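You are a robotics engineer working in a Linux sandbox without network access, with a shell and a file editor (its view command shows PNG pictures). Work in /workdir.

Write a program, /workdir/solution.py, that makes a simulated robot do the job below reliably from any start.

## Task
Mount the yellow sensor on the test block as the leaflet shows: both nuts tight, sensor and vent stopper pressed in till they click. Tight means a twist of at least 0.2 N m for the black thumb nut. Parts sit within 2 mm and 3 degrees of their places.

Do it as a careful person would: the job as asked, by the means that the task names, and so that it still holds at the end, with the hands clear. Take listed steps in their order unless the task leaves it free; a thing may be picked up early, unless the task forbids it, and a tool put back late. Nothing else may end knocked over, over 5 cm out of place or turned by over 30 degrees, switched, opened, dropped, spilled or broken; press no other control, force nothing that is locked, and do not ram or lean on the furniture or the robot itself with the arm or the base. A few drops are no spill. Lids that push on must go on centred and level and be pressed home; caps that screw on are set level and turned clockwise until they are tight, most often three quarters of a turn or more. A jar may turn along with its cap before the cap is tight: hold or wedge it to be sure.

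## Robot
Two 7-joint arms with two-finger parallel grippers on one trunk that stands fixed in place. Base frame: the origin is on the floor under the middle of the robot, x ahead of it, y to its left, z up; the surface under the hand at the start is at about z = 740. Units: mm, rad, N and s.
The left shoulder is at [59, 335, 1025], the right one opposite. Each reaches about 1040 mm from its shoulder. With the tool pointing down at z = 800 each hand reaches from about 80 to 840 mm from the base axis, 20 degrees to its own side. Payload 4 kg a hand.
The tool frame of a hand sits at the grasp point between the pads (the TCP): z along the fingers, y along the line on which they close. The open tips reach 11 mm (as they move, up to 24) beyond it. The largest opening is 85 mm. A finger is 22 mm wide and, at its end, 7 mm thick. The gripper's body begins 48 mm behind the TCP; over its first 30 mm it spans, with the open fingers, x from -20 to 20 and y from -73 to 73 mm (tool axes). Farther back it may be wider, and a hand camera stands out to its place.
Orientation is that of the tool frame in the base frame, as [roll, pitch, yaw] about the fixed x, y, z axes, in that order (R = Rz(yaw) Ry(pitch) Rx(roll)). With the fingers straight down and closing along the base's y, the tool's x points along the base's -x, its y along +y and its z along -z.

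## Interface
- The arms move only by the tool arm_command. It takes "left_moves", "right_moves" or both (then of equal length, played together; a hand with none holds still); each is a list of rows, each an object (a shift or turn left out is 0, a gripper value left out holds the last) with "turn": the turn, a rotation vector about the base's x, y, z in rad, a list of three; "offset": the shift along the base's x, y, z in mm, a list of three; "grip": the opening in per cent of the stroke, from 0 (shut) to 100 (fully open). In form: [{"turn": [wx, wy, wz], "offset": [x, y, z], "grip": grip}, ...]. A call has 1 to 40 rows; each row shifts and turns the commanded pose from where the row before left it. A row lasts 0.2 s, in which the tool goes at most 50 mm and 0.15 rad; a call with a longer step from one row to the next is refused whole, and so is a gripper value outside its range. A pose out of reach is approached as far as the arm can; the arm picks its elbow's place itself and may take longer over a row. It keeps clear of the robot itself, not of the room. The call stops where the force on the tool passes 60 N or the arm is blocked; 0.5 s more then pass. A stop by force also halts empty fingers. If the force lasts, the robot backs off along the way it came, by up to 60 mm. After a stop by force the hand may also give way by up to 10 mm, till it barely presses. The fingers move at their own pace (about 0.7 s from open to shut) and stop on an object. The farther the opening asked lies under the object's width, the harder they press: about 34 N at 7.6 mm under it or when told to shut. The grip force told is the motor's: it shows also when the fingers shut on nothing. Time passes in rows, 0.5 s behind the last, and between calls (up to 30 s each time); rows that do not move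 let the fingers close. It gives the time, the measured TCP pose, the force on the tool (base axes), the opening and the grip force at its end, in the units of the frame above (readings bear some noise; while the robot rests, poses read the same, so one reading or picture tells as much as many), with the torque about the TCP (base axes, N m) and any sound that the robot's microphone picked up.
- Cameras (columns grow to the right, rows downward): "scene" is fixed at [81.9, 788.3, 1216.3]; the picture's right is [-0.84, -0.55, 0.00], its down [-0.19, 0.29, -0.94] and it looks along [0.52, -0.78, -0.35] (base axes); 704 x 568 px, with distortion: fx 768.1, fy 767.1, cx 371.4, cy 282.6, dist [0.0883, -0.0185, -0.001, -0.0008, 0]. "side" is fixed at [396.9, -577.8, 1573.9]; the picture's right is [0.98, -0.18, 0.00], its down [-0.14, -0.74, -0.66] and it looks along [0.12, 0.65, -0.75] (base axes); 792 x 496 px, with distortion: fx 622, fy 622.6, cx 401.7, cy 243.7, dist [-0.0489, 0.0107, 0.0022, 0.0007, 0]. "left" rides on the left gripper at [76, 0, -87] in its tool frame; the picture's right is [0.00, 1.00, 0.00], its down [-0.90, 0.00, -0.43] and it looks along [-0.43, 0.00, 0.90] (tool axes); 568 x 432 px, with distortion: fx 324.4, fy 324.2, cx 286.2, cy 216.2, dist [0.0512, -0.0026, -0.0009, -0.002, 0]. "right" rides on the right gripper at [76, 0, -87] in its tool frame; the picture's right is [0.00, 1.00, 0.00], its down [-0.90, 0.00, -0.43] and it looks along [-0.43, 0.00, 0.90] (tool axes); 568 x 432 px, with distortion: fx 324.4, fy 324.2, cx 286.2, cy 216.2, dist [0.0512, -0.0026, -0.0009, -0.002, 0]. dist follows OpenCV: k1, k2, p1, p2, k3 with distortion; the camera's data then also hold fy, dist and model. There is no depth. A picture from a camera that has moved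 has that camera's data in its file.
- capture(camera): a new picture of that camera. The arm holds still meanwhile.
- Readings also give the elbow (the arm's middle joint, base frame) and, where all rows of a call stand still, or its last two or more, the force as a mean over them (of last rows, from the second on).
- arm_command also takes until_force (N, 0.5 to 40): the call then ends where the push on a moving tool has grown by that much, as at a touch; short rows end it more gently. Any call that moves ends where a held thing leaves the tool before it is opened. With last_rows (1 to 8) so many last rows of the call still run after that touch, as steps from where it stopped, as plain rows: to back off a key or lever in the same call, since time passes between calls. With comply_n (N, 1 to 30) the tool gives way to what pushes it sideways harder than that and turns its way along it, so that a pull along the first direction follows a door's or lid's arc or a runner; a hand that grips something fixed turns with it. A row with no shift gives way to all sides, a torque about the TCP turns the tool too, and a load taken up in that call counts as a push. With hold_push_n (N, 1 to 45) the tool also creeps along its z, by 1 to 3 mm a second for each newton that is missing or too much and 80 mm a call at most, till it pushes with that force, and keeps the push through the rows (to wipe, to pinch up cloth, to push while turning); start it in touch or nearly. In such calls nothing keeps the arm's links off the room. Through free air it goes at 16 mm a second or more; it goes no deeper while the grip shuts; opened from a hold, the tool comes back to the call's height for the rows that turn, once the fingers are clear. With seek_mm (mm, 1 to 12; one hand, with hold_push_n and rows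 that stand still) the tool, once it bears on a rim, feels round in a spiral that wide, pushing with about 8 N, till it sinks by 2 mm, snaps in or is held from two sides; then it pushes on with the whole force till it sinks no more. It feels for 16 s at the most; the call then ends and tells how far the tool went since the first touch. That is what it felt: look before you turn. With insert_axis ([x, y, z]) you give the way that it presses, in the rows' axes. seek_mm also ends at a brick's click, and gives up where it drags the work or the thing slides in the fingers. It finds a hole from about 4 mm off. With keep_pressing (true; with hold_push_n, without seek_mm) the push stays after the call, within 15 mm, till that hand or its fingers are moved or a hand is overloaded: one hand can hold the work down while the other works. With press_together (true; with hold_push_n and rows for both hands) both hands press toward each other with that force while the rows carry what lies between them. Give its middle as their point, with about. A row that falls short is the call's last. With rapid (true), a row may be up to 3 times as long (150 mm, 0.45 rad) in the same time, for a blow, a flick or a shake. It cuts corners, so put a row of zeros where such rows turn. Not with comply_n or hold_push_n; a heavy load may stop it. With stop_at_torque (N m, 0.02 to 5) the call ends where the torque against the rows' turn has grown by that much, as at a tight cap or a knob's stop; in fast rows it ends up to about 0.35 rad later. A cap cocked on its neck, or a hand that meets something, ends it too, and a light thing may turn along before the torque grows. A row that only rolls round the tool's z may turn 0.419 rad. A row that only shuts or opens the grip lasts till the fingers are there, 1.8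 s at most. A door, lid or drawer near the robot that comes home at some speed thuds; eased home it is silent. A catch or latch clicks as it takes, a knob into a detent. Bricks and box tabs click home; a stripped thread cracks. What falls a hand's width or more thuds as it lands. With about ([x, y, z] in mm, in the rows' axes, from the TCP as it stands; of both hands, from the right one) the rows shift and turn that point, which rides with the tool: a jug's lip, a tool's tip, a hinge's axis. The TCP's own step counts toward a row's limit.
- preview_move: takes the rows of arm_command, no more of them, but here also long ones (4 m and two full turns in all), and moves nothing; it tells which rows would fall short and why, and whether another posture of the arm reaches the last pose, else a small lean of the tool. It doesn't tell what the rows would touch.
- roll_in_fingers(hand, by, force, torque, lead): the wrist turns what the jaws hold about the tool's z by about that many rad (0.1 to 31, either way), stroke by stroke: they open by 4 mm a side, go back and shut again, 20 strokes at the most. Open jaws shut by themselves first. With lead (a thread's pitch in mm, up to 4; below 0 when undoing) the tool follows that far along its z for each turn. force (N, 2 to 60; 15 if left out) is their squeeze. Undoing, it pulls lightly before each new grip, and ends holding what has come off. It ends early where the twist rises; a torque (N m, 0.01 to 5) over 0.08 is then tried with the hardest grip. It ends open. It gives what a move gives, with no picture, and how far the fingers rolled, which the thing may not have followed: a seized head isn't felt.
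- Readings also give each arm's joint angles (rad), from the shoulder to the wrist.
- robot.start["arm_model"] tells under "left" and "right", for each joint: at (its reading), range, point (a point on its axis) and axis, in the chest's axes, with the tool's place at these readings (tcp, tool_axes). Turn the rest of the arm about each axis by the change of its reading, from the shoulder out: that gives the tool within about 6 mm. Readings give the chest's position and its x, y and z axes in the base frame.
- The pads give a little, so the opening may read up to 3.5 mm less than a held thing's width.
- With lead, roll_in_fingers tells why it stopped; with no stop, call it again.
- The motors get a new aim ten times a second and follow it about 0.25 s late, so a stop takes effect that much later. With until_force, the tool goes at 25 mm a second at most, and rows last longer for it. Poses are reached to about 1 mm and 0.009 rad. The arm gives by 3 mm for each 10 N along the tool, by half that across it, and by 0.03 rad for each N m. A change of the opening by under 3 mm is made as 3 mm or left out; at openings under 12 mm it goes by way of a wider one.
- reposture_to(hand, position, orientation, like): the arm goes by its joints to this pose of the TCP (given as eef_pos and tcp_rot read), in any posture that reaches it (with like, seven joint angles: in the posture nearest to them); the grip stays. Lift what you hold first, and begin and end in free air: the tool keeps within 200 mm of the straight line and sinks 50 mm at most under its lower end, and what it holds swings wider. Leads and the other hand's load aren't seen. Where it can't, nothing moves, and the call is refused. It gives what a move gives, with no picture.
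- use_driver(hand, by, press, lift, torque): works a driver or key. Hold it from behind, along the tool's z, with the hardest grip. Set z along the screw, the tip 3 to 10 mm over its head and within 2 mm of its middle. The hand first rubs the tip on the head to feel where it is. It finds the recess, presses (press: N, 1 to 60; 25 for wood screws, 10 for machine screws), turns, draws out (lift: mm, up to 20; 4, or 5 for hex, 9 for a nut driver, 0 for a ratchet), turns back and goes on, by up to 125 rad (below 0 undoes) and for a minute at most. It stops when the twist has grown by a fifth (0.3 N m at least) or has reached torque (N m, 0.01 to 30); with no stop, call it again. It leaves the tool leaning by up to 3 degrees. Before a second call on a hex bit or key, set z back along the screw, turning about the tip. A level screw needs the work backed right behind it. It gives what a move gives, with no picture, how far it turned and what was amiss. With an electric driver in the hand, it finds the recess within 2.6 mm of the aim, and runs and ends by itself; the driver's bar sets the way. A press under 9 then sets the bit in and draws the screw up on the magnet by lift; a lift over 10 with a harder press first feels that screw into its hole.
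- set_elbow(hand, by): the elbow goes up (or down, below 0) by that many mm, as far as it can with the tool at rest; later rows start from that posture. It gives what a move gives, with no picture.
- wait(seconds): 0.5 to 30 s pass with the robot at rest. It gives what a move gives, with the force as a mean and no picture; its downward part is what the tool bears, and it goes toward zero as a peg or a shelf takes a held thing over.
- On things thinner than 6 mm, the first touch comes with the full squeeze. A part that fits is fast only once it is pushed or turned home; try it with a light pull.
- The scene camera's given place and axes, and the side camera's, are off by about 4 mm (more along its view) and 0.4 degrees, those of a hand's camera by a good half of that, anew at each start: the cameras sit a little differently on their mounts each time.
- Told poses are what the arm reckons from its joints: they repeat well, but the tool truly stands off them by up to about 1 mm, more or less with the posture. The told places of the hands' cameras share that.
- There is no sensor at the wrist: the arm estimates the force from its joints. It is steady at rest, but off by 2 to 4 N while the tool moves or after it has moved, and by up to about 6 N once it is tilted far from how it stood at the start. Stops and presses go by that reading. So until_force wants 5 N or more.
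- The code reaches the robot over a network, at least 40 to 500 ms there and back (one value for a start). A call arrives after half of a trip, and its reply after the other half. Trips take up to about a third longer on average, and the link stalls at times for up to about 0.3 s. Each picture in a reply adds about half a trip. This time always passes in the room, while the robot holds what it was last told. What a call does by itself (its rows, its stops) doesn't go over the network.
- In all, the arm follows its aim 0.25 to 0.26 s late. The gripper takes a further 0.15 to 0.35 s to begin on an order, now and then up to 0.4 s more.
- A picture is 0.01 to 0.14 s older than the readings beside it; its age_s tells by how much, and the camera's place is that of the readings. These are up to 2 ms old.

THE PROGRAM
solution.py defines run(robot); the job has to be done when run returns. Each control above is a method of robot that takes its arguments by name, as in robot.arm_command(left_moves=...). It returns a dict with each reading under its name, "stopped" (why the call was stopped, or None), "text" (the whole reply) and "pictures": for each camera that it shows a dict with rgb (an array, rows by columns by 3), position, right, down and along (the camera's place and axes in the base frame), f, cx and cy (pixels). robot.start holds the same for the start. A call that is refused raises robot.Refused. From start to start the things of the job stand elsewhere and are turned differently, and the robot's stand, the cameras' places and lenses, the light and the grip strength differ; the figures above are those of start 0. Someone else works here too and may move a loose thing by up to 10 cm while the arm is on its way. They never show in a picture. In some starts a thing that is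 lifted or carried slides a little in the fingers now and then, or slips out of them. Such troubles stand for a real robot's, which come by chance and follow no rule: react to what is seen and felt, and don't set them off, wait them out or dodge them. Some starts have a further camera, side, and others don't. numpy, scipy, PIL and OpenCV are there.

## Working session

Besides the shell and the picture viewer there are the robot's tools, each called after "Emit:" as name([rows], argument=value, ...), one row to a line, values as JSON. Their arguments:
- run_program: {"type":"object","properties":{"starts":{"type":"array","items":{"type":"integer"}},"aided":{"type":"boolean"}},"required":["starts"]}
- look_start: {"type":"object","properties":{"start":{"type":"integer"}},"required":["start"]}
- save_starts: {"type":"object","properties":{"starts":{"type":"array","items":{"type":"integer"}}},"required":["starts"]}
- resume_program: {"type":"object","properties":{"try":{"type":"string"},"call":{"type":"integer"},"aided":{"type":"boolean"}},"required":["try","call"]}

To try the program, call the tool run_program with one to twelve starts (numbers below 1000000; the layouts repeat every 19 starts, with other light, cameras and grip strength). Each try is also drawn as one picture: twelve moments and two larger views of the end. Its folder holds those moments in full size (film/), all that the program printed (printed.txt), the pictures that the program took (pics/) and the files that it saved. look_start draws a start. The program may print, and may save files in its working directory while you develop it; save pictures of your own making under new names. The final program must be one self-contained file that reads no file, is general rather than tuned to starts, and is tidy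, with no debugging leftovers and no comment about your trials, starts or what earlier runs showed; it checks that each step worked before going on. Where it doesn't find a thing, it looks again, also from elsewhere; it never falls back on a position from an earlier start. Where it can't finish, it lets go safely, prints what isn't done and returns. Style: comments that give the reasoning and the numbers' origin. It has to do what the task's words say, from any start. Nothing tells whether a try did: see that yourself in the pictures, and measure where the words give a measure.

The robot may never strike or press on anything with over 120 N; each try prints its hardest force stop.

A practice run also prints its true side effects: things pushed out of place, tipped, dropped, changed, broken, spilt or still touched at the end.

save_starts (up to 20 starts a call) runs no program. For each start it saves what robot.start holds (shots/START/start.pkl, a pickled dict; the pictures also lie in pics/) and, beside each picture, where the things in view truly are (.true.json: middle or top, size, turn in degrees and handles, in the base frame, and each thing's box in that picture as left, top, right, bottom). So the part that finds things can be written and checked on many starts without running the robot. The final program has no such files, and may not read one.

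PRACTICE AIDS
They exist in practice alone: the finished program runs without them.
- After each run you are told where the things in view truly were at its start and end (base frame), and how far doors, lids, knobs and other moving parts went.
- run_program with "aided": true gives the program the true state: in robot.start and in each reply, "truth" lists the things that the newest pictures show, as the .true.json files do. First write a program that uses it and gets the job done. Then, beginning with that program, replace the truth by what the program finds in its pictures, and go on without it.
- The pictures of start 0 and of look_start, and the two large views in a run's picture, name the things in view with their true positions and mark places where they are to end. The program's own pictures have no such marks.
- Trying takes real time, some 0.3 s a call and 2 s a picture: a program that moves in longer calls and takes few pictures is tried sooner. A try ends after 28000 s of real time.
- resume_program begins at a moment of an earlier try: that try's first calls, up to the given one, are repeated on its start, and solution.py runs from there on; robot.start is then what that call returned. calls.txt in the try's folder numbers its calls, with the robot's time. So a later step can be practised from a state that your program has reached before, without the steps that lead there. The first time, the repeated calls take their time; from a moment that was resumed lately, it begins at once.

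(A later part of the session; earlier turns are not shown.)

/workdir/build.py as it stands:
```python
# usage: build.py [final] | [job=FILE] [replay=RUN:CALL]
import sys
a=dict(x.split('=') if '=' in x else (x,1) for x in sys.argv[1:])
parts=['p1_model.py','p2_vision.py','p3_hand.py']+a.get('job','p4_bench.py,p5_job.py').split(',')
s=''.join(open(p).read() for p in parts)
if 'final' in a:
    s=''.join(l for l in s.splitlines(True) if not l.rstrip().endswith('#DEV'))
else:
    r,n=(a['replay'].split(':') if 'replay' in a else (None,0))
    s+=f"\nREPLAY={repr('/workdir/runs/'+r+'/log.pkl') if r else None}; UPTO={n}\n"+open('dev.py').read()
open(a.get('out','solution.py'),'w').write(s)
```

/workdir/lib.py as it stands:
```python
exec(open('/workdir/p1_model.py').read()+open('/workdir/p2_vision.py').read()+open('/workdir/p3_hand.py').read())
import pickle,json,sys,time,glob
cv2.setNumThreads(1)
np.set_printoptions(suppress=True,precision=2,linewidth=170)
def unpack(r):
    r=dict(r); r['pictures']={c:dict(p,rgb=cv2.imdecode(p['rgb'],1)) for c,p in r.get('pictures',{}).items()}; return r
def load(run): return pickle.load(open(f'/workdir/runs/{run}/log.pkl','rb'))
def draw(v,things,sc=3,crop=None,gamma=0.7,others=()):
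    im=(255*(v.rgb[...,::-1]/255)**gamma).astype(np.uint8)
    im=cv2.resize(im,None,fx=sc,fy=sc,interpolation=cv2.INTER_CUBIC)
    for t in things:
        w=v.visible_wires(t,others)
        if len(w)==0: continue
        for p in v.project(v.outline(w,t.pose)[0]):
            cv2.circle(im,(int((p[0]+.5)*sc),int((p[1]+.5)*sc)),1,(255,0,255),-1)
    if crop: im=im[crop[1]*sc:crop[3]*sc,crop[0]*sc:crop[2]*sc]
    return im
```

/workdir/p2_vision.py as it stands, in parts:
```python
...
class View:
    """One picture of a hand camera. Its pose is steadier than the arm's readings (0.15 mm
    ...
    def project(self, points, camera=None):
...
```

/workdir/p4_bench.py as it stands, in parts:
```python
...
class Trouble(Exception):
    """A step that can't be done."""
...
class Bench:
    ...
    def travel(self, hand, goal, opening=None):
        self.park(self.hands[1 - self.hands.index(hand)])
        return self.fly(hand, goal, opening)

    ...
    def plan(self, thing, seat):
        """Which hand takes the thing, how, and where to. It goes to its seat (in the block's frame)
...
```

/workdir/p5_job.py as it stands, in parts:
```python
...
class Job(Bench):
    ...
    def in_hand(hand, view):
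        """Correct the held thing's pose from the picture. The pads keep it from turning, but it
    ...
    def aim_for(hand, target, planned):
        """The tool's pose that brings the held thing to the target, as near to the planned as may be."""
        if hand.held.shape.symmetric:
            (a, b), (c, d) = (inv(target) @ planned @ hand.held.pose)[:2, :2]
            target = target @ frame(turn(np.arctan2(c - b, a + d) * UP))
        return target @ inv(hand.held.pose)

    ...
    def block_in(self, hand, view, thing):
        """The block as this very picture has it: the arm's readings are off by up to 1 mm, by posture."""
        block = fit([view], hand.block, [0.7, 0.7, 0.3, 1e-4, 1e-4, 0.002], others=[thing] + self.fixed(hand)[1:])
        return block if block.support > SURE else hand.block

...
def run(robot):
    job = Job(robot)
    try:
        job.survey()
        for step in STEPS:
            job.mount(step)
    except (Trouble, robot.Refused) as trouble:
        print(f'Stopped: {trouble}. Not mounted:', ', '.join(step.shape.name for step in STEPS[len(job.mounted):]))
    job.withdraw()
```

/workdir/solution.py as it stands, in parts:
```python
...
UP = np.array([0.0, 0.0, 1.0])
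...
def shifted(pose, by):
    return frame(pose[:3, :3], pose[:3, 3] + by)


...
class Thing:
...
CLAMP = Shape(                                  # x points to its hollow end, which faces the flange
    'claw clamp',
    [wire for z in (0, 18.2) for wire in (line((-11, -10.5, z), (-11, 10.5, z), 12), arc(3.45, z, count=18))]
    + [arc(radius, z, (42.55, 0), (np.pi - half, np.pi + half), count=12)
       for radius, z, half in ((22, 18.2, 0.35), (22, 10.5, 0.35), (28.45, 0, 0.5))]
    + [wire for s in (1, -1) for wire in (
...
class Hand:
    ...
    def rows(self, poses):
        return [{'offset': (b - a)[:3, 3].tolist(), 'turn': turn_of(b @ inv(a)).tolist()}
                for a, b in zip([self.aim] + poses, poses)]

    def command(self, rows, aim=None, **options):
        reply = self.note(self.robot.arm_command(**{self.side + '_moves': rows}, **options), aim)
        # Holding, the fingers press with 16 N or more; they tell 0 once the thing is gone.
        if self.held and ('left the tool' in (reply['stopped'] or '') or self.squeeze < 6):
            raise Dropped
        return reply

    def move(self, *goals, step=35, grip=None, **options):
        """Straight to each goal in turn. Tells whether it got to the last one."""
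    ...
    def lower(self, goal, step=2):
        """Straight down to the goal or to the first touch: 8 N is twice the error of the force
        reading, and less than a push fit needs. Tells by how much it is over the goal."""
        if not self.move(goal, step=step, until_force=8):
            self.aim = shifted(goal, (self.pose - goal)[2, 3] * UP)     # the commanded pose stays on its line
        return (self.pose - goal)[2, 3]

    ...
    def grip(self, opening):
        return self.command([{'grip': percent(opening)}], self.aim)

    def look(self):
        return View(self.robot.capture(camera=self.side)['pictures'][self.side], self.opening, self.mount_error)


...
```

```bash
cd /workdir; cut -c1-200 runs/021_start4/trace.txt
```

```text
[23] right calibrated 0.87 [-0.   -0.07 -0.  ] [-0.86  0.23  0.32] block [580.38  66.01 774.95]
[32] left calibrated 0.91 [-0.09 -0.19  0.04] [-1.88  0.51 -0.24] block [580.62  66.78 774.49]
[32] survey [('opper', 0.58)] []
[35] centring ring right 0.69 [452.39  70.49 747.94] 0.71 err [0.4 1.5 0.9] w 50.6 lean [0. 0.] stage None
[38]   grip 49.2 17.0
[41]   in hand 0.68 0.68 [ 0.44 -0.01  0.08] true [0.8 0.9 0.4] (580,81,791 y-4 t1)
[43]   lowered [ 0.17 -0.18  1.21] [-0.1 -1.6  4.7]
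[47]   sits 0.82 [0.66 0.06 0.02] [0.23 0.68 0.  ] (581,80,776 y-4 t0)
[50] adapter flange left 0.23 [699.77  73.22 746.5 ] 0.81 err [0.8 2.2 0.5] w 22.8 lean [0. 0.] stage None
[53]   grip 22.4 17.9
[56]   in hand 0.8 0.8 [ 0.83 -0.03  0.18] true [0.8 2.  0.9] (579,81,808 y-57 t0)
[58]   lowered [ 0.22 -0.07 -0.12] [-0.3  0.1  1.7]
[62]   sits 0.73 [-0.17  0.61  0.34] [-0.15  0.19  0.  ] (580,81,793 y-58 t0)
[64] claw clamp left 0.28 [ 580.94 -108.46  752.49] 0.93 err [0.3 0.9 0.5] w 30 lean [0. 0.] stage None
[67]   grip 30.0 17.0
[70]   in hand 0.83 0.83 [ 0.51 -0.04  0.44] true [0.9 1.6 0.5] (775,92,749 y89 t0) (579,117,825 y90 t0)
[72]   lowered [-0.54 -0.42 -0.38] [ 0.2 -1.5  1.2]
[76]   sits 0.94 [-0.33 -0.56 -0.33] [0.35 0.38 0.07] (775,92,749 y89 t0) (579,116,783 y90 t0)
[78] claw clamp left 3.34 [774.81  95.1  752.48] 0.81 err [-0.2  2.3  0.5] w 33.7 lean [15. 15.] stage (array([440., 240.]), 0)
[81]   grip 34.0 16.8
[84]   in hand 0.85 0.86 [-0.41 -0.1   0.23] true [1.4 1.6 0.4] (438,240,774 y-29 t0) (579,116,783 y90 t0)
[91] claw clamp right 0.2 [438.65 240.56 752.93] 0.79 err [0.  0.9 0.9] w 30 lean [0. 0.] stage None
[94]   grip 30.0 17.8
[97]   in hand 0.76 0.76 [-0.42 -0.02  0.39] true [0.9 0.6 0.3] (580,44,825 y-90 t0) (579,116,783 y90 t0)
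[99]   lowered [ 0.33  0.49 30.18] [ 0.  -0.2  0.9]
[100]   seek [-1.07 -2.11 -0.52] [-0.1  0.4  0.9]  it sank and bears again, or is held fro
[104]   sits 0.95 [-0.99  0.37 -0.72] [ 0.15 -0.08  0.35] (579,44,783 y-90 t0) (579,116,783 y90 t0)
[106] thumb nut right 2.33 [747.48 -39.24 752.95] 0.73 err [0.5 0.8 0.9] w 25.6 lean [15. 15.] stage (array([ 500., -200.]), 0)
[109]   grip 24.8 18.2
[112]   in hand 0.73 0.73 [-0.87  0.06 -0.11] true [ 0.9  1.  -0.5] (767,-290,748 y-98 t0) (500,-201,774 y32 t0)
[119] thumb nut left 0.19 [ 500.19 -197.55  752.49] 0.7 err [1.2 1.4 0.5] w 25.6 lean [0. 0.] stage None
[122]   grip 26.0 16.9
[125]   in hand 0.7 0.71 [-0.23 -0.06  0.22] true [1.1 1.6 0.7] (767,-290,748 y-98 t0) (579,124,824 y62 t1)
[127]   lowered [-0.08 -0.81 -0.74] [-0.2 -3.9  1.7]
[128]   rolled 13.963  None (767,-290,748 y-98 t0) (580,122,804 y-18 t0)
[130]   rolled 12.566  None (767,-290,748 y-98 t0) (580,122,802 y-19 t0)
[132]   rolled 11.572 the twist at the wrist rose to None (767,-290,748 y-98 t0) (580,122,800 y33 t0)
[134]   rolled 0.035 the twist at the wrist rose to None (767,-290,748 y-98 t0) (580,122,800 y29 t0)
[137]   sits 0.75 [-0.05 -0.32  0.13] [-0.38 -0.23 -0.  ] (767,-290,748 y-98 t0) (580,122,800 y29 t0)
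[140] thumb nut right 0.69 [ 767.72 -288.93  752.95] 0.77 err [0.7 1.1 0.9] w 25.6 lean [0. 0.] stage None
[143]   grip 24.8 17.1
[146]   in hand 0.54 0.57 [-0.23  0.05  0.41] true [0.6 0.8 0.1] (580,39,824 y-82 t0) (580,122,800 y29 t0)
[148]   lowered [-0.46 -0.37 -0.84] [ 0.1 -2.6  2.7]
[149]   rolled 17.453  None (580,38,803 y-1 t0) (580,122,800 y29 t0)
[151]   rolled 15.708  None (580,38,801 y178 t0) (580,122,800 y29 t0)
[153]   rolled 4.73 the twist at the wrist rose to None (580,38,800 y-110 t0) (580,122,800 y29 t0)
[155]   rolled 0.035 the twist at the wrist rose to None (580,38,800 y-114 t0) (580,122,800 y29 t0)
[158]   sits 0.76 [-0.09  0.05 -0.64] [ 0.07 -0.49 -0.  ] (580,38,800 y-114 t0) (580,122,800 y29 t0)
[161] yellow sensor left 0.57 [587.35 342.28 756.65] 0.75 err [0.  1.9 0.6] w 32 lean [30. 60.] stage None
[164]   grip 32.0 17.4
[167]   in hand 0.79 0.82 [0.28 0.17 0.41] true [1.  1.4 1.6] (580,81,859 y-119 t1)
[169]   lowered [-0.24 -0.48  0.74] [ 1.6 -0.8  1.6]
[173]   sits 0.78 [0.38 1.78 1.5 ] [ 0.07 -0.    0.  ] (580,81,833 y-119 t0)
[176]   press 10 None [0.99 0.32 0.78] [-2.  -0.6  9.9] (580,81,833 y-119 t1)
[177]   press 24 snap [ 1.09 -0.48 -0.42] [-5.3  0.6 25. ] (580,81,832 y-119 t1)
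[180]   sits 0.78 [0.19 1.25 0.88] [ 0.16 -0.03 -0.  ] (580,81,832 y-119 t0)
[182] vent stopper left 5.89 [760.12 180.51 749.5 ] 0.77 err [0.4 2.6 0.5] w 28 lean [8. 7.] stage (array([470., 280.]), 0)
[185]   grip 28.0 17.3
[188]   in hand 0.64 0.69 [-0.15  0.01  0.36] true [1.2 1.3 0.3] (475,279,775 y-173 t91)
[195]   refit vent stopper 0.66 [0.01 2.87 0.46]
[195] vent stopper right 1.82 [470.01 282.87 749.95] 0.66 err [0.  1.1 0.9] w 17.8 lean [30. 60.] stage None
[198]   grip 17.6 16.9
[201]   in hand 0.83 0.83 [ 0.61 -0.06  0.11] true [0.1 0.9 1.2] (579,-10,800 y-47 t2)
[203]   lowered [-0.48 -0.2  -0.19] [ 4.  -0.5  2.7]
[207]   sits 0.8 [ 0.34 -0.07 -0.23] [-0.63 -0.5  -0.  ] (580,-12,777 y-49 t0)
[210]   press 10 None [0.09 1.1  0.46] [-2.3 -1.7 10.4] (580,-12,777 y-49 t1)
[211]   press 24 snap [ 0.19  0.8  -0.44] [-6.6 -4.3 24. ] (580,-12,776 y-49 t1)
[214]   sits 0.71 [ 0.04 -0.21 -0.05] [-0.31 -0.28 -0.  ] (580,-12,776 y-49 t0)
```

```bash
cd /workdir; cat > tr.py <<'EOF'
# tr.py RUN a b names : truth and calls
import pickle,sys,numpy as np
L=pickle.load(open(f'/workdir/runs/{sys.argv[1]}/log.pkl','rb'))
for n in range(int(sys.argv[2]),int(sys.argv[3])+1):
    name,k,r=L[n]
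    side='left' if 'left_moves' in k or k.get('hand')=='left' or k.get('camera')=='left' else 'right'
    print(n,name[:7],{a:b for a,b in k.items() if 'moves' not in a},r.get(side+'_eef_pos'),(r.get('stopped') or '')[:60],r.get('heard') or '',' '.join(f"{t['name'].split()[-1][:4]}({t['centre'][0]:.1f},{t['centre'][1]:.1f},{t['centre'][2]:.1f} t{t['tilt']:.0f})" for t in r.get('truth',[]) if any(x in t['name'] for x in sys.argv[4:])))
EOF
python3 tr.py 021_start0 82 104 ring flange; ls runs/021_start0/pics | head -60 | tr '\n' ' '
```

```text
82 capture {'camera': 'left'} None   ring(631.0,131.0,776.0 t0) flan(631.0,130.0,793.0 t0)
83 arm_com {} [631.8, 170.4, 835.9]   ring(631.0,131.0,776.0 t0) flan(631.0,130.0,793.0 t0)
84 arm_com {'until_force': 8} [631.9, 170.4, 832.7] stopped in row 6 (left hand): the force on the tool changed   ring(631.0,131.0,776.0 t0) flan(631.0,130.0,793.0 t0)
85 arm_com {'hold_push_n': 10, 'seek_mm': 3, 'insert_axis': [0, 0, -1]} [629.9, 168.9, 811.4] stopped in row 5 (left hand): it sank and bears again, or is  ring(631.0,131.0,776.0 t0) flan(631.0,130.0,793.0 t0)
86 arm_com {'hold_push_n': 10, 'seek_mm': 3, 'insert_axis': [0, 0, -1]} [630.0, 168.5, 801.9] stopped in row 5 (left hand): it sank and bears again, or is  ring(639.0,123.0,780.0 t14) flan(635.0,126.0,796.0 t14)
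87 arm_com {} [630.0, 168.5, 801.8]   ring(638.0,123.0,780.0 t14) flan(635.0,126.0,796.0 t14)
88 arm_com {} [630.8, 168.1, 822.0]   ring(638.0,123.0,780.0 t14) flan(635.0,126.0,796.0 t14)
89 arm_com {} [631.4, 168.1, 862.1]   ring(638.0,123.0,780.0 t14) flan(635.0,126.0,796.0 t14)
90 capture {'camera': 'left'} None   ring(638.0,123.0,780.0 t14) flan(635.0,126.0,796.0 t14)
91 arm_com {} [419.2, -33.1, 827.7]   ring(638.0,123.0,780.0 t14) flan(635.0,126.0,796.0 t14)
92 capture {'camera': 'left'} None   ring(638.0,123.0,780.0 t14) flan(635.0,126.0,796.0 t14)
93 arm_com {} [418.6, -36.9, 799.9]   ring(638.0,123.0,780.0 t14) flan(635.0,126.0,796.0 t14)
94 arm_com {'until_force': 10} [418.6, -36.3, 768.3]   ring(638.0,123.0,780.0 t14) flan(635.0,126.0,796.0 t14)
95 arm_com {} [418.6, -36.5, 768.7]   ring(638.0,123.0,780.0 t14) flan(635.0,126.0,796.0 t14)
96 arm_com {} [418.9, -37.1, 776.3]   ring(638.0,123.0,780.0 t14) flan(635.0,126.0,796.0 t14)
97 arm_com {} [631.4, 91.4, 844.3]   ring(638.0,123.0,780.0 t14) flan(635.0,126.0,796.0 t14)
98 capture {'camera': 'left'} None   ring(638.0,123.0,780.0 t14) flan(635.0,126.0,796.0 t14)
99 arm_com {} [630.6, 90.5, 836.3]   ring(638.0,123.0,780.0 t14) flan(635.0,126.0,796.0 t14)
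100 arm_com {'until_force': 8} [630.9, 91.2, 815.7] stopped in row 15 (left hand): the force on the tool changed  ring(639.0,123.0,779.0 t0) flan(639.0,123.0,796.0 t0)
101 arm_com {'hold_push_n': 10, 'seek_mm': 3, 'insert_axis': [0, 0, -1]} [629.1, 91.2, 815.0] stopped in row 5 (left hand): it sank and bears again, or is  ring(639.0,123.0,779.0 t0) flan(639.0,123.0,796.0 t0)
102 arm_com {} [629.1, 90.9, 845.6]   ring(639.0,123.0,779.0 t0) flan(639.0,123.0,796.0 t0)
103 arm_com {} [631.3, 91.3, 844.6]   ring(639.0,123.0,779.0 t0) flan(639.0,123.0,796.0 t0)
104 capture {'camera': 'left'} None   ring(639.0,123.0,779.0 t0) flan(639.0,123.0,796.0 t0)
000_left.json 000_left.png 000_right.json 000_right.png 000_scene.json 000_scene.png 000_side.json 000_side.png 005_left.json 005_left.png 007_left.json 007_left.png 010_left.json 010_left.png 014_right.json 014_right.png 017_right.json 017_right.png 019_right.json 019_right.png 022_right.json 022_right.png 025_right.json 025_right.png 028_right.json 028_right.png 030_right.json 030_right.png 034_left.json 034_left.png 037_left.json 037_left.png 040_left.json 040_left.png 042_left.json 042_left.png 045_left.json 045_left.png 052_left.json 052_left.png 060_left.json 060_left.png 062_left.json 062_left.png 069_left.json 069_left.png 079_left.json 079_left.png 081_left.json 081_left.png 088_left.json 088_left.png 095_left.json 095_left.png 102_left.json 102_left.png 112_left.json 112_left.png 114_left.json 114_left.png 
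```

```bash
cd /workdir; cat > x_clamp.py <<'EOF'

_ins = Job.insert
def insert(self, plan, step):
    if step.shape is not CLAMP: return _ins(self, plan, step)
    hand, target = plan.hand, step.seat
    above = shifted(self.aim_for(hand, hand.block.pose @ target, plan.place), (step.entry + 12) * UP)
    self.travel(hand, above); view = hand.look(); self.in_hand(hand, view)
    block = self.block_in(hand, view, Thing(step.shape, view.tool @ hand.held.pose))
    goal = self.aim_for(hand, block.pose @ target, plan.place)
    out = -(block.pose @ target)[:3, 0]
    rng = np.random.default_rng(1)
    def st(tag): print(tag, (hand.pose - goal)[:3, 3].round(1), hand.force, ' '.join('%s(%.0f,%.0f,%.0f t%.0f)' % (t['name'][-4:], *t['centre'], t['tilt']) for t in REC.last['truth'] if 'flange' in t['name'] or 'ring' in t['name'] or ('clamp' in t['name'] and t['centre'][2] > 770)))
    for k in range(8):
        off = np.r_[1.4 * np.cos(k * 2.4), 1.4 * np.sin(k * 2.4), 0]
        g = shifted(goal, off)
        hand.move(shifted(g, 33 * UP), step=10)
        short = hand.lower(shifted(g, 20 * UP)) + 20
        print('--', k, off.round(1)); st('low')
        if short > 25:
            z = (short - 2.5) * UP
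            a = np.arange(0, 30) * np.pi / 6
            poses = [shifted(g, z + np.r_[r * np.cos(t), r * np.sin(t), 0]) for r, t in zip(np.linspace(0.3, 2.2, 30), a)]
            hand.command(hand.rows(poses), poses[-1]); st('spiral')
            short = hand.lower(shifted(g, 20 * UP)) + 20; st('low')
        if short < 25:
            hand.move(shifted(goal, 15 * UP + 1.5 * out), step=4); st('bias')
            hand.lower(shifted(goal, -1 * UP + 1.5 * out)); st('down')
            hand.move(shifted(goal, 20 * UP + 0.5 * out), step=4)
        hand.move(shifted(goal, 42 * UP), step=4)
        self.in_hand(hand, hand.look()); goal = self.aim_for(hand, block.pose @ target, plan.place)
    raise SystemExit
Job.insert = insert
EOF
python3 build.py job=p4_bench.py,p5_job.py,x_clamp.py replay=021_start0:82; sed -i 's/raise SystemExit/raise Trouble("end")/; s/^    job.withdraw()//' solution.py
```

```text
(no output)
```

Emit:
resume_program(try="021_start0", call=82, aided=true)

```text
start 0: the program ran to its end; ended at 312 s after 55 calls; force stops 0; side effects: kf claw1 is still touched; picture: runs/022_start0/film.png
truly, at the start (base frame, mm): centring ring middle [493.0, 49.0, 745.0], turned -60.0 degrees; adapter flange middle [673.0, 326.0, 755.0], turned -147.0 degrees; claw clamp middle [418.0, -34.0, 749.0], turned -99.0 degrees; claw clamp middle [766.0, 5.0, 749.0], turned -40.0 degrees; black thumb nut middle [754.0, -143.0, 748.0], turned 97.0 degrees; black thumb nut middle [771.0, -255.0, 748.0], turned -82.0 degrees; yellow sensor middle [504.0, 150.0, 756.0], turned -67.0 degrees; vent stopper middle [519.0, 213.0, 749.0], turned -120.0 degrees; sensor stand middle [770.0, 240.0, 751.0], turned -90.0 degrees
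truly, at the end (base frame, mm): centring ring middle [631.0, 131.0, 776.0], turned -45.0 degrees; adapter flange middle [631.0, 130.0, 793.0], turned -163.0 degrees; claw clamp middle [418.0, -34.0, 749.0], turned -99.0 degrees; claw clamp middle [631.0, 167.0, 826.0], turned 90.0 degrees; black thumb nut middle [754.0, -143.0, 748.0], turned 97.0 degrees; black thumb nut middle [771.0, -255.0, 748.0], turned -82.0 degrees; yellow sensor middle [504.0, 150.0, 756.0], turned -67.0 degrees; vent stopper middle [519.0, 213.0, 749.0], turned -120.0 degrees; sensor stand middle [770.0, 240.0, 751.0], turned -90.0 degrees; silver end plate middle [480.0, -560.0, 755.0], turned -90.0 degrees; sensor leaflet middle [959.0, 80.0, 873.0], turned -90.0 degrees; black middle plate middle [480.0, -680.0, 745.0], turned -90.0 degrees; thin stator middle [580.0, -680.0, 749.0], turned -90.0 degrees; thick stator middle [680.0, -680.0, 753.0], turned -90.0 degrees
,793 t0) lamp(629,167,804 t0)
bias [-0.5  0.3 15.2] [ 1.  -3.7  1.3] ring(631,131,776 t0) ange(631,130,793 t0) lamp(630,167,799 t0)
down [-0.3  0.1  9.5] [-1.  -2.   2.3] ring(631,131,776 t0) ange(631,130,793 t0) lamp(630,167,793 t0)
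-- 2 [ 0.1 -1.4  0. ]
low [-0.2 -1.2 19.3] [ 1.9 -0.3  0.5] ring(631,131,776 t0) ange(631,130,793 t0) lamp(630,166,804 t1)
bias [-0.4  0.  14.3] [ 1.6 -3.  -1.2] ring(631,131,776 t0) ange(631,130,793 t0) lamp(630,167,799 t0)
down [-0.4  0.3  9.4] [ 0.  -3.7 -0.3] ring(631,131,776 t0) ange(631,130,793 t0) lamp(630,167,793 t0)
-- 3 [0.9 1.1 0. ]
low [ 1.3  1.3 29.2] [2.1 0.1 1.4] ring(631,131,776 t0) ange(631,130,793 t0) lamp(632,169,813 t1)
spiral [-0.5  2.5 29.4] [3.4 0.1 4.3] ring(631,131,776 t0) ange(631,130,793 t0) lamp(630,169,813 t0)
low [-0.8  2.5 29.4] [1.8 0.  0.9] ring(631,131,776 t0) ange(631,130,793 t0) lamp(630,169,813 t0)
-- 4 [-1.4 -0.2  0. ]
low [-1.5 -0.8 20.1] [1.5 0.  0.5] ring(631,131,776 t0) ange(631,130,793 t0) lamp(629,166,804 t0)
bias [-1.   0.  15.1] [ 1.1 -2.7  1. ] ring(631,131,776 t0) ange(631,130,793 t0) lamp(630,167,799 t0)
down [-0.4 -0.1  9.4] [ 1.6 -1.8  0.9] ring(631,131,776 t0) ange(631,130,793 t0) lamp(630,167,793 t0)
-- 5 [ 1.2 -0.8  0. ]
low [ 1.1 -0.7 29.2] [2.7 1.6 0.8] ring(631,131,776 t0) ange(631,130,793 t0) lamp(632,166,813 t0)
spiral [-1.2 -0.1 26.7] [ 2.4  0.2 -0.2] ring(631,131,776 t0) ange(631,130,793 t0) lamp(629,167,811 t0)
low [ 0.1 -0.3 19.3] [ 0.6 -1.3 -0.2] ring(631,131,776 t0) ange(631,130,793 t0) lamp(631,167,803 t0)
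bias [-0.4 -0.1 15.5] [ 0.  -3.4  0.8] ring(631,131,776 t0) ange(631,130,793 t0) lamp(630,167,800 t0)
down [-0.2 -0.1  9.4] [ 0.1 -3.3  1.1] ring(631,131,776 t0) ange(631,130,793 t0) lamp(630,167,793 t0)
-- 6 [-0.4  1.4  0. ]
low [-0.6  1.1 29.4] [0.2 0.4 1. ] ring(631,131,776 t0) ange(631,130,793 t0) lamp(630,168,813 t0)
spiral [-0.8  2.7 29.4] [ 2.8 -1.1  4.5] ring(631,131,776 t0) ange(631,130,793 t0) lamp(630,170,813 t0)
low [-2.1  2.9 29.4] [ 1.3 -1.   0.7] ring(631,131,776 t0) ange(631,130,793 t0) lamp(629,170,813 t0)
-- 7 [-0.6 -1.2  0. ]
low [-0.5 -1.7 19.6] [ 1.1 -1.1 -0.5] ring(631,131,776 t0) ange(631,130,793 t0) lamp(630,165,804 t0)
bias [-0.3 -0.  14.8] [ 1.1 -2.2  0.4] ring(631,131,776 t0) ange(631,130,793 t0) lamp(630,167,799 t0)
down [-0.3 -0.2  9.2] [ 1.2 -1.   0.7] ring(631,131,776 t0) ange(631,130,793 t0) lamp(630,167,793 t0)
Stopped: end. Not mounted: claw clamp, claw clamp, thumb nut, thumb nut, yellow sensor, vent stopper
cpu 32 calls 137
```

```bash
cd /workdir; cat > /tmp/v.py <<'EOF'
exec(open('/workdir/lib.py').read())
L=load('021_start4')
ims=[]
for n in (47,62,70,76):
    r=unpack(L[n][2]); c,p=next(iter(r['pictures'].items())); v=View(p,85,np.eye(4))
    q=v.project(np.array([580.,81+(20 if n>50 else 0),785])).astype(int)
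    im=draw(v,[],sc=3,crop=(max(q[0]-130,0),max(q[1]-90,0),max(q[0]-130,0)+260,max(q[1]-90,0)+180)); ims.append(im)
cv2.imwrite('v/a.png',np.vstack([np.hstack(ims[:2]),np.hstack(ims[2:])]))
EOF
python3 /tmp/v.py
```

```text
(no output)
```

View /workdir/v/a.png

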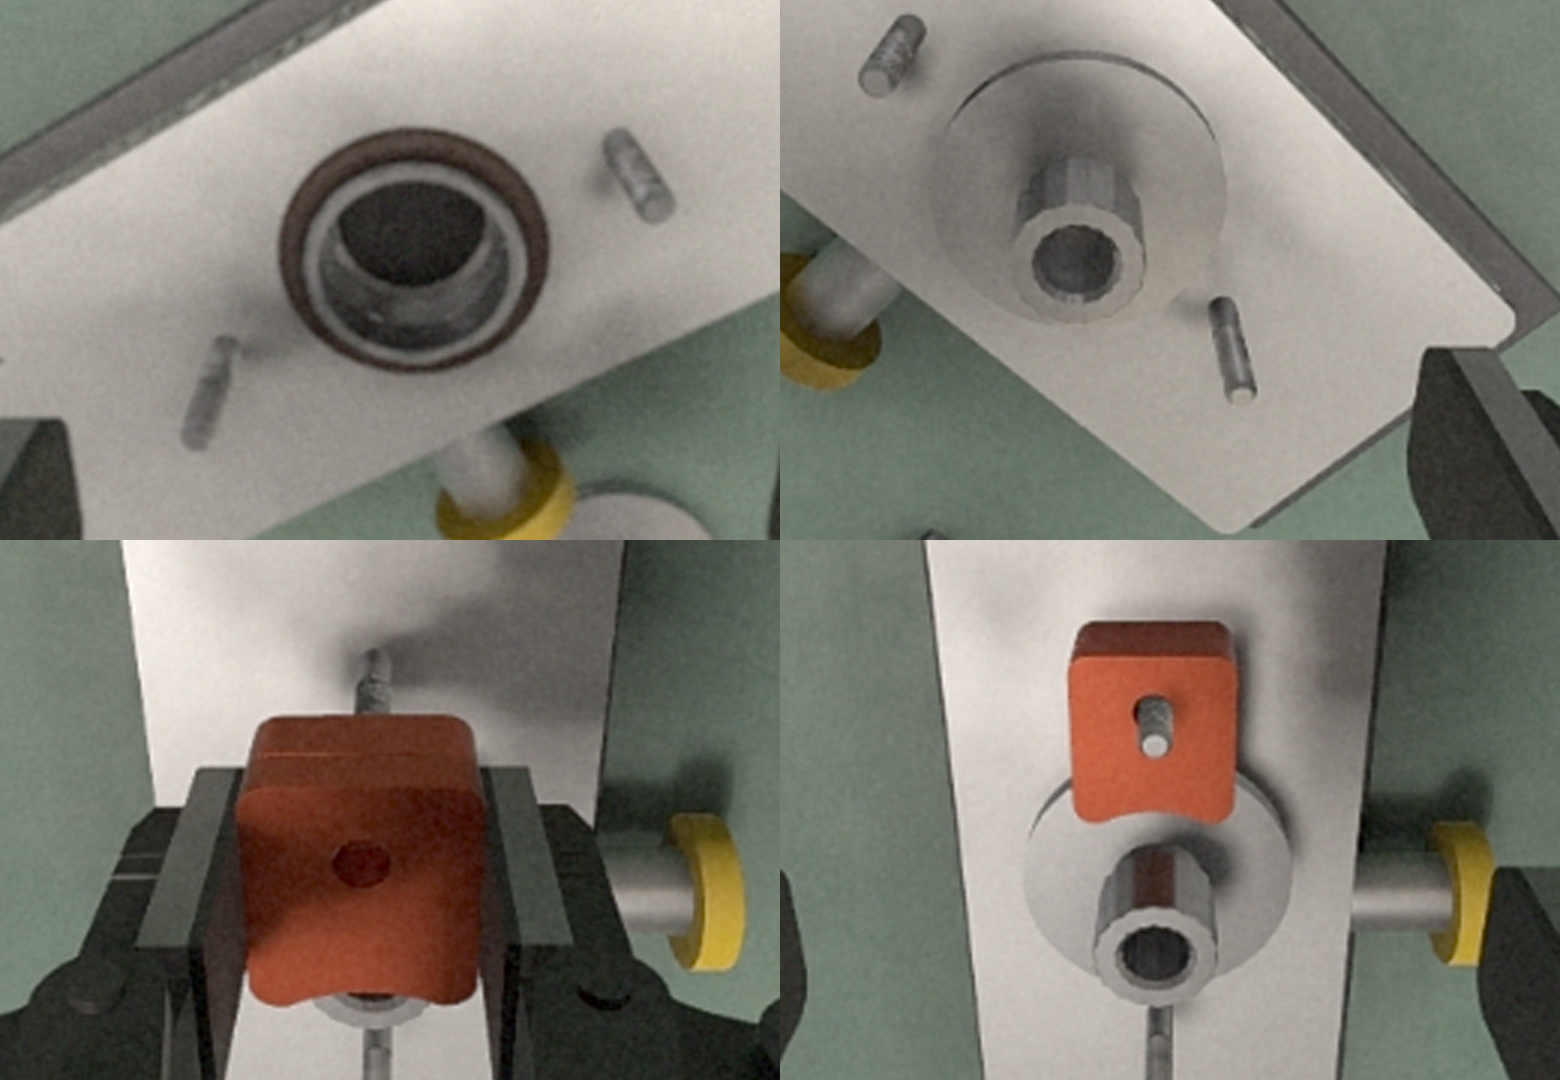

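```bash
cd /workdir; cat > x_clamp.py <<'EOF'

_ins = Job.insert
STEPS = STEPS[3:4]
def insert(self, plan, step):
    hand, target = plan.hand, step.seat
    above = shifted(self.aim_for(hand, hand.block.pose @ target, plan.place), (step.entry + 12) * UP)
    self.travel(hand, above); view = hand.look(); self.in_hand(hand, view)
    block = self.block_in(hand, view, Thing(step.shape, view.tool @ hand.held.pose))
    goal = self.aim_for(hand, block.pose @ target, plan.place)
    def st(tag): print(tag, (hand.pose - goal)[:3, 3].round(1), hand.force)
    hand.move(shifted(goal, 33 * UP), step=10)
    short = hand.lower(shifted(goal, 15 * UP)) + 15; st('low')
    if short > 25:
        hand.command([{}] * 5, hold_push_n=10, seek_mm=3, insert_axis=[0, 0, -1]); st('seek')
    for off in ((0, 0), (2, 0), (-2, 0), (0, 2), (0, -2), (0, 0), (.7, 0), (-.7, 0), (0, .7), (0, -.7)):
        g = shifted(goal, (*off, 0))
        hand.move(shifted(goal, 15 * UP), step=4); hand.move(shifted(g, 15 * UP), step=4)
        hand.lower(shifted(g, 2 * UP)); st(str(off))
    raise Trouble('end')
Job.insert = insert
EOF
python3 build.py job=p4_bench.py,p5_job.py,x_clamp.py replay=021_start0:32; sed -i 's/^    job.withdraw()//' solution.py
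```

```text
(no output)
```

Emit:
resume_program(try="021_start0", call=32, aided=true)

```text
start 0: the program ran to its end; ended at 186 s after 52 calls; force stops 0; side effects: kf claw1 is still touched; picture: runs/023_start0/film.png
truly, at the start (base frame, mm): centring ring middle [493.0, 49.0, 745.0], turned -60.0 degrees; adapter flange middle [673.0, 326.0, 755.0], turned -147.0 degrees; claw clamp middle [418.0, -34.0, 749.0], turned -99.0 degrees; claw clamp middle [766.0, 5.0, 749.0], turned -40.0 degrees; black thumb nut middle [754.0, -143.0, 748.0], turned 97.0 degrees; black thumb nut middle [771.0, -255.0, 748.0], turned -82.0 degrees; yellow sensor middle [504.0, 150.0, 756.0], turned -67.0 degrees; vent stopper middle [519.0, 213.0, 749.0], turned -120.0 degrees; sensor stand middle [770.0, 240.0, 751.0], turned -90.0 degrees
truly, at the end (base frame, mm): centring ring middle [493.0, 49.0, 745.0], turned -60.0 degrees; adapter flange middle [673.0, 326.0, 755.0], turned -147.0 degrees; claw clamp middle [418.0, -34.0, 749.0], turned -99.0 degrees; claw clamp middle [631.0, 94.0, 793.0], turned -90.0 degrees; black thumb nut middle [754.0, -143.0, 748.0], turned 97.0 degrees; black thumb nut middle [771.0, -255.0, 748.0], turned -82.0 degrees; yellow sensor middle [504.0, 150.0, 756.0], turned -67.0 degrees; vent stopper middle [519.0, 213.0, 749.0], turned -120.0 degrees; sensor stand middle [770.0, 240.0, 751.0], turned -90.0 degrees; silver end plate middle [480.0, -560.0, 755.0], turned -90.0 degrees; sensor leaflet middle [959.0, 80.0, 873.0], turned -90.0 degrees; black middle plate middle [480.0, -680.0, 745.0], turned -90.0 degrees; thin stator middle [580.0, -680.0, 749.0], turned -90.0 degrees; thick stator middle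 [680.0, -680.0, 753.0], turned -90.0 degrees
low [ 0.  -0.3 14.8] [ 2.   0.6 -0.4]
(0, 0) [-0.1 -0.3  8.8] [1.9 0.6 0.4]
(2, 0) [ 0.1 -0.   9.5] [-2.5  0.9  0.6]
(-2, 0) [-1.5  0.3  2. ] [ 1.   0.7 -0.3]
(0, 2) [-0.3  1.   9.4] [ 0.6 -1.2  0.9]
(0, -2) [ 0.  -0.5  9.5] [-1.5  1.6  0.5]
(0, 0) [-0.2 -0.5  8.9] [ 1.2  0.6 -0.1]
(0.7, 0) [-0.1  0.3  9.4] [ 0.4  1.5 -0.1]
(-0.7, 0) [-0.1 -0.4  8.8] [ 0.5 -0.1 -0.9]
(0, 0.7) [-0.4  0.9  9.4] [0.3 0.7 0.6]
(0, -0.7) [-0.2 -0.2  8.6] [1.1 0.1 0.4]
Stopped: end. Not mounted: claw clamp
cpu 23 calls 84
```

```bash
cd /workdir
cat > x_clamp.py <<'EOF'

_ins = Job.insert
def insert(self, plan, step):
    if step.shape is not CLAMP: return _ins(self, plan, step)
    hand, target = plan.hand, step.seat
    above = shifted(self.aim_for(hand, hand.block.pose @ target, plan.place), (step.entry + 12) * UP)
    self.travel(hand, above); view = hand.look(); self.in_hand(hand, view)
    block = self.block_in(hand, view, Thing(step.shape, view.tool @ hand.held.pose))
    goal = self.aim_for(hand, block.pose @ target, plan.place)
    def st(tag): return tag + ' %s %s ' % ((hand.pose - goal)[:3, 3].round(1), hand.force[:2]) + ' '.join('%s(%.0f,%.0f,%.0f y%.0f t%.0f)' % (t['name'][-1:], *t['centre'], t['yaw'], t['tilt']) for t in REC.last['truth'] if 'flange' in t['name'] or ('clamp' in t['name'] and t['centre'][2] > 770))
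    hand.move(shifted(goal, 33 * UP + (-.8, -.3, 0)), step=10)
    short = hand.lower(shifted(goal, 15 * UP + (-.8, -.3, 0))) + 15; print(st('low'))
    if short > 25: raise Trouble('end')
    for off in ((0, 0), (-.8, -.5), (-1.6, 0), (-.8, .5), (-.8, -1.5), (0, -1)):
        hand.move(shifted(goal, (*off, 13)), step=4); a = st('at'); hand.held = None
        hand.grip(36); hand.command([{}] * 3)
        print(a[:36], st('free')[36:])
        z = max(t['centre'][2] for t in REC.last['truth'] if 'clamp' in t['name']) - 783
        hand.move(shifted(goal, (-.8, -.5, z))); hand.grip(25.5); hand.move(shifted(goal, (-.8, -.5, 15)), step=4)
    for off in ((0, 0), (-.8, -.5), (-1.6, 0), (-.8, .5), (-.8, -1.5), (0, -1)):
        hand.move(shifted(goal, (*off, 13)), step=4)
        short = hand.lower(shifted(goal, (*off, 5)), step=1) + 5; print(st('low')[:36], end=' ')
        if short > 7:
            hand.command([{}] * 5, hold_push_n=4, seek_mm=1, insert_axis=[0, 0, -1])
        print(st('seek'))
        hand.move(shifted(goal, (-.8, -.5, 15)), step=4)
    raise Trouble('end')
Job.insert = insert
EOF
python3 build.py job=p4_bench.py,p5_job.py,x_clamp.py replay=021_start0:82; sed -i 's/^    job.withdraw()//' solution.py
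```

```text
(no output)
```

Emit:
resume_program(try="021_start0", call=82, aided=true)

```text
start 0: the program ran to its end; ended at 348 s after 60 calls; force stops 0; side effects: kf claw1 is still touched; picture: runs/024_start0/film.png
truly, at the start (base frame, mm): centring ring middle [493.0, 49.0, 745.0], turned -60.0 degrees; adapter flange middle [673.0, 326.0, 755.0], turned -147.0 degrees; claw clamp middle [418.0, -34.0, 749.0], turned -99.0 degrees; claw clamp middle [766.0, 5.0, 749.0], turned -40.0 degrees; black thumb nut middle [754.0, -143.0, 748.0], turned 97.0 degrees; black thumb nut middle [771.0, -255.0, 748.0], turned -82.0 degrees; yellow sensor middle [504.0, 150.0, 756.0], turned -67.0 degrees; vent stopper middle [519.0, 213.0, 749.0], turned -120.0 degrees; sensor stand middle [770.0, 240.0, 751.0], turned -90.0 degrees
truly, at the end (base frame, mm): centring ring middle [631.0, 131.0, 776.0], turned -45.0 degrees; adapter flange middle [631.0, 130.0, 793.0], turned -162.0 degrees; claw clamp middle [418.0, -34.0, 749.0], turned -99.0 degrees; claw clamp middle [630.0, 167.0, 797.0], turned 91.0 degrees; black thumb nut middle [754.0, -143.0, 748.0], turned 97.0 degrees; black thumb nut middle [771.0, -255.0, 748.0], turned -82.0 degrees; yellow sensor middle [504.0, 150.0, 756.0], turned -67.0 degrees; vent stopper middle [519.0, 213.0, 749.0], turned -120.0 degrees; sensor stand middle [770.0, 240.0, 751.0], turned -90.0 degrees; silver end plate middle [480.0, -560.0, 755.0], turned -90.0 degrees; sensor leaflet middle [959.0, 80.0, 873.0], turned -90.0 degrees; black middle plate middle [480.0, -680.0, 745.0], turned -90.0 degrees; thin stator middle [580.0, -680.0, 749.0], turned -90.0 degrees; red scrap tray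 middle [660.0, 610.0, 754.0], turned -90.0 degrees; thick stator middle [680.0, -680.0, 753.0], turned -90.0 degrees
low [-0.  -0.1 15. ] [-0.2 -0.1] e(631,130,793 y-163 t0) p(631,167,799 y90 t0)
at [ 0.3  0.1 12.1] [-1.3 -0.5] e(63 631,130,793 y-163 t0) p(630,166,783 y93 t0)
at [-0.5 -0.5 13.3] [1.5 0.9] e(631, 1,130,793 y-163 t0) p(630,166,792 y87 t5)
at [-1.4 -0.3 13.4] [1.4 0.8] e(631, 1,130,793 y-163 t0) p(630,166,783 y92 t0)
at [-1.  -0.2 12.9] [ 0.8 -1.2] e(63 1,130,793 y-163 t0) p(630,166,793 y91 t5)
at [-0.1 -0.7 12.9] [1.2 0.6] e(631, 1,130,793 y-163 t0) p(630,166,783 y90 t0)
at [-0.6 -1.1 13. ] [0.8 0. ] e(631, 1,130,793 y-162 t0) p(630,166,783 y90 t0)
low [ 0.2 -0.4 10.2] [-0.1 -0.9] e(6 seek [ 0.3 -0.6 10.2] [-1.4  0.1] e(631,130,793 y-162 t0) p(631,167,793 y91 t0)
low [-0.4 -1.   4.2] [ 1.5 -0.2] e(6 seek [-0.4 -1.   4.2] [ 1.5 -0.2] e(631,130,793 y-162 t0) p(630,166,787 y90 t0)
low [-1.1 -0.5 10.2] [1.2 0.7] e(631 seek [-1.4 -1.3  0.1] [ 2.5 -1.2] e(631,130,793 y-162 t0) p(629,166,783 y90 t1)
low [-0.3 -0.2 10.3] [ 1.2 -2.4] e(6 seek [-0.7 -0.1 10.2] [-0.3 -2.5] e(631,130,793 y-162 t0) p(630,167,793 y90 t1)
low [-0.3 -1.1  6.4] [0.  0.5] e(631 seek [-0.3 -1.1  6.4] [0.  0.5] e(631,130,793 y-162 t0) p(630,166,790 y90 t1)
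low [-0.1 -0.6 10.4] [ 1.1 -0.1] e(6 seek [-0.2 -0.5 10.4] [-2.1 -1. ] e(631,130,793 y-162 t0) p(631,167,793 y90 t1)
Stopped: end. Not mounted: claw clamp, claw clamp, thumb nut, thumb nut, yellow sensor, vent stopper
cpu 39 calls 142
```

```bash
cd /workdir; python3 - <<'EOF'
s=open('x_clamp.py').read()
a=s.index('    for off in ((0, 0), (-.8'); b=s.index("    raise Trouble('end')\nJob")
s=s[:a]+'''    rng = np.random.default_rng(0); res = collections.defaultdict(str); hung = False
    C = np.array([-.6, -.6, 0])
    for k in range(72):
        h = (11, 13, 16, 22)[k % 4]; dy = (0, -1, 1)[k // 4 % 3]
        hand.move(shifted(goal, C + (0, dy, h)), step=4); hand.held = None
        hand.grip(36)
        t = max((t for t in REC.last['truth'] if 'clamp' in t['name']), key=lambda t: t['centre'][2]); z = t['centre'][2] - 783
        res[h, dy] += ('xo', 'XO')[hung][z < 2]; hung = z >= 2
        hand.move(shifted(goal, C + (0, 0, z))); hand.grip(25.5); hand.move(shifted(goal, C + (0, 0, 16)), step=4)
    for key in sorted(res): print(key, res[key])
    print(st('end'))
'''+s[b:]
open('x_clamp.py','w').write(s)
EOF
python3 build.py job=p4_bench.py,p5_job.py,x_clamp.py replay=021_start0:82; sed -i 's/^    job.withdraw()//' solution.py
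```

```text
(no output)
```

Emit:
resume_program(try="021_start0", call=82, aided=true)

```text
start 0: the program ran to its end; ended at 689 s after 362 calls; force stops 0; side effects: kf claw1 is still touched; picture: runs/025_start0/film.png
truly, at the start (base frame, mm): centring ring middle [493.0, 49.0, 745.0], turned -60.0 degrees; adapter flange middle [673.0, 326.0, 755.0], turned -147.0 degrees; claw clamp middle [418.0, -34.0, 749.0], turned -99.0 degrees; claw clamp middle [766.0, 5.0, 749.0], turned -40.0 degrees; black thumb nut middle [754.0, -143.0, 748.0], turned 97.0 degrees; black thumb nut middle [771.0, -255.0, 748.0], turned -82.0 degrees; yellow sensor middle [504.0, 150.0, 756.0], turned -67.0 degrees; vent stopper middle [519.0, 213.0, 749.0], turned -120.0 degrees; sensor stand middle [770.0, 240.0, 751.0], turned -90.0 degrees
truly, at the end (base frame, mm): centring ring middle [631.0, 130.0, 776.0], turned -45.0 degrees; adapter flange middle [631.0, 130.0, 793.0], turned -162.0 degrees; claw clamp middle [418.0, -34.0, 749.0], turned -99.0 degrees; claw clamp middle [630.0, 167.0, 800.0], turned 90.0 degrees; black thumb nut middle [754.0, -143.0, 748.0], turned 97.0 degrees; black thumb nut middle [771.0, -255.0, 748.0], turned -82.0 degrees; yellow sensor middle [504.0, 150.0, 756.0], turned -67.0 degrees; vent stopper middle [519.0, 213.0, 749.0], turned -120.0 degrees; sensor stand middle [770.0, 240.0, 751.0], turned -90.0 degrees; silver end plate middle [480.0, -560.0, 755.0], turned -90.0 degrees; sensor leaflet middle [959.0, 80.0, 873.0], turned -90.0 degrees; black middle plate middle [480.0, -680.0, 745.0], turned -90.0 degrees; thin stator middle [580.0, -680.0, 749.0], turned -90.0 degrees; red scrap tray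 middle [660.0, 610.0, 754.0], turned -90.0 degrees; thick stator middle [680.0, -680.0, 753.0], turned -90.0 degrees
low [-0.  -0.  14.9] [0.6 0.4] e(631,130,793 y-163 t0) p(631,167,799 y90 t0)
(11, -1) oooooo
(11, 0) xOoOoo
(11, 1) xxxxxx
(13, -1) oooooo
(13, 0) Oooooo
(13, 1) OXOOXX
(16, -1) oooooo
(16, 0) oooooo
(16, 1) oOooOO
(22, -1) oooooo
(22, 0) oooooo
(22, 1) xoxooo
end [-0.4 -0.4 16.6] [ 1.  -1.2] e(631,130,793 y-162 t0) p(630,167,800 y90 t0)
Stopped: end. Not mounted: claw clamp, claw clamp, thumb nut, thumb nut, yellow sensor, vent stopper
cpu 27 calls 444
```

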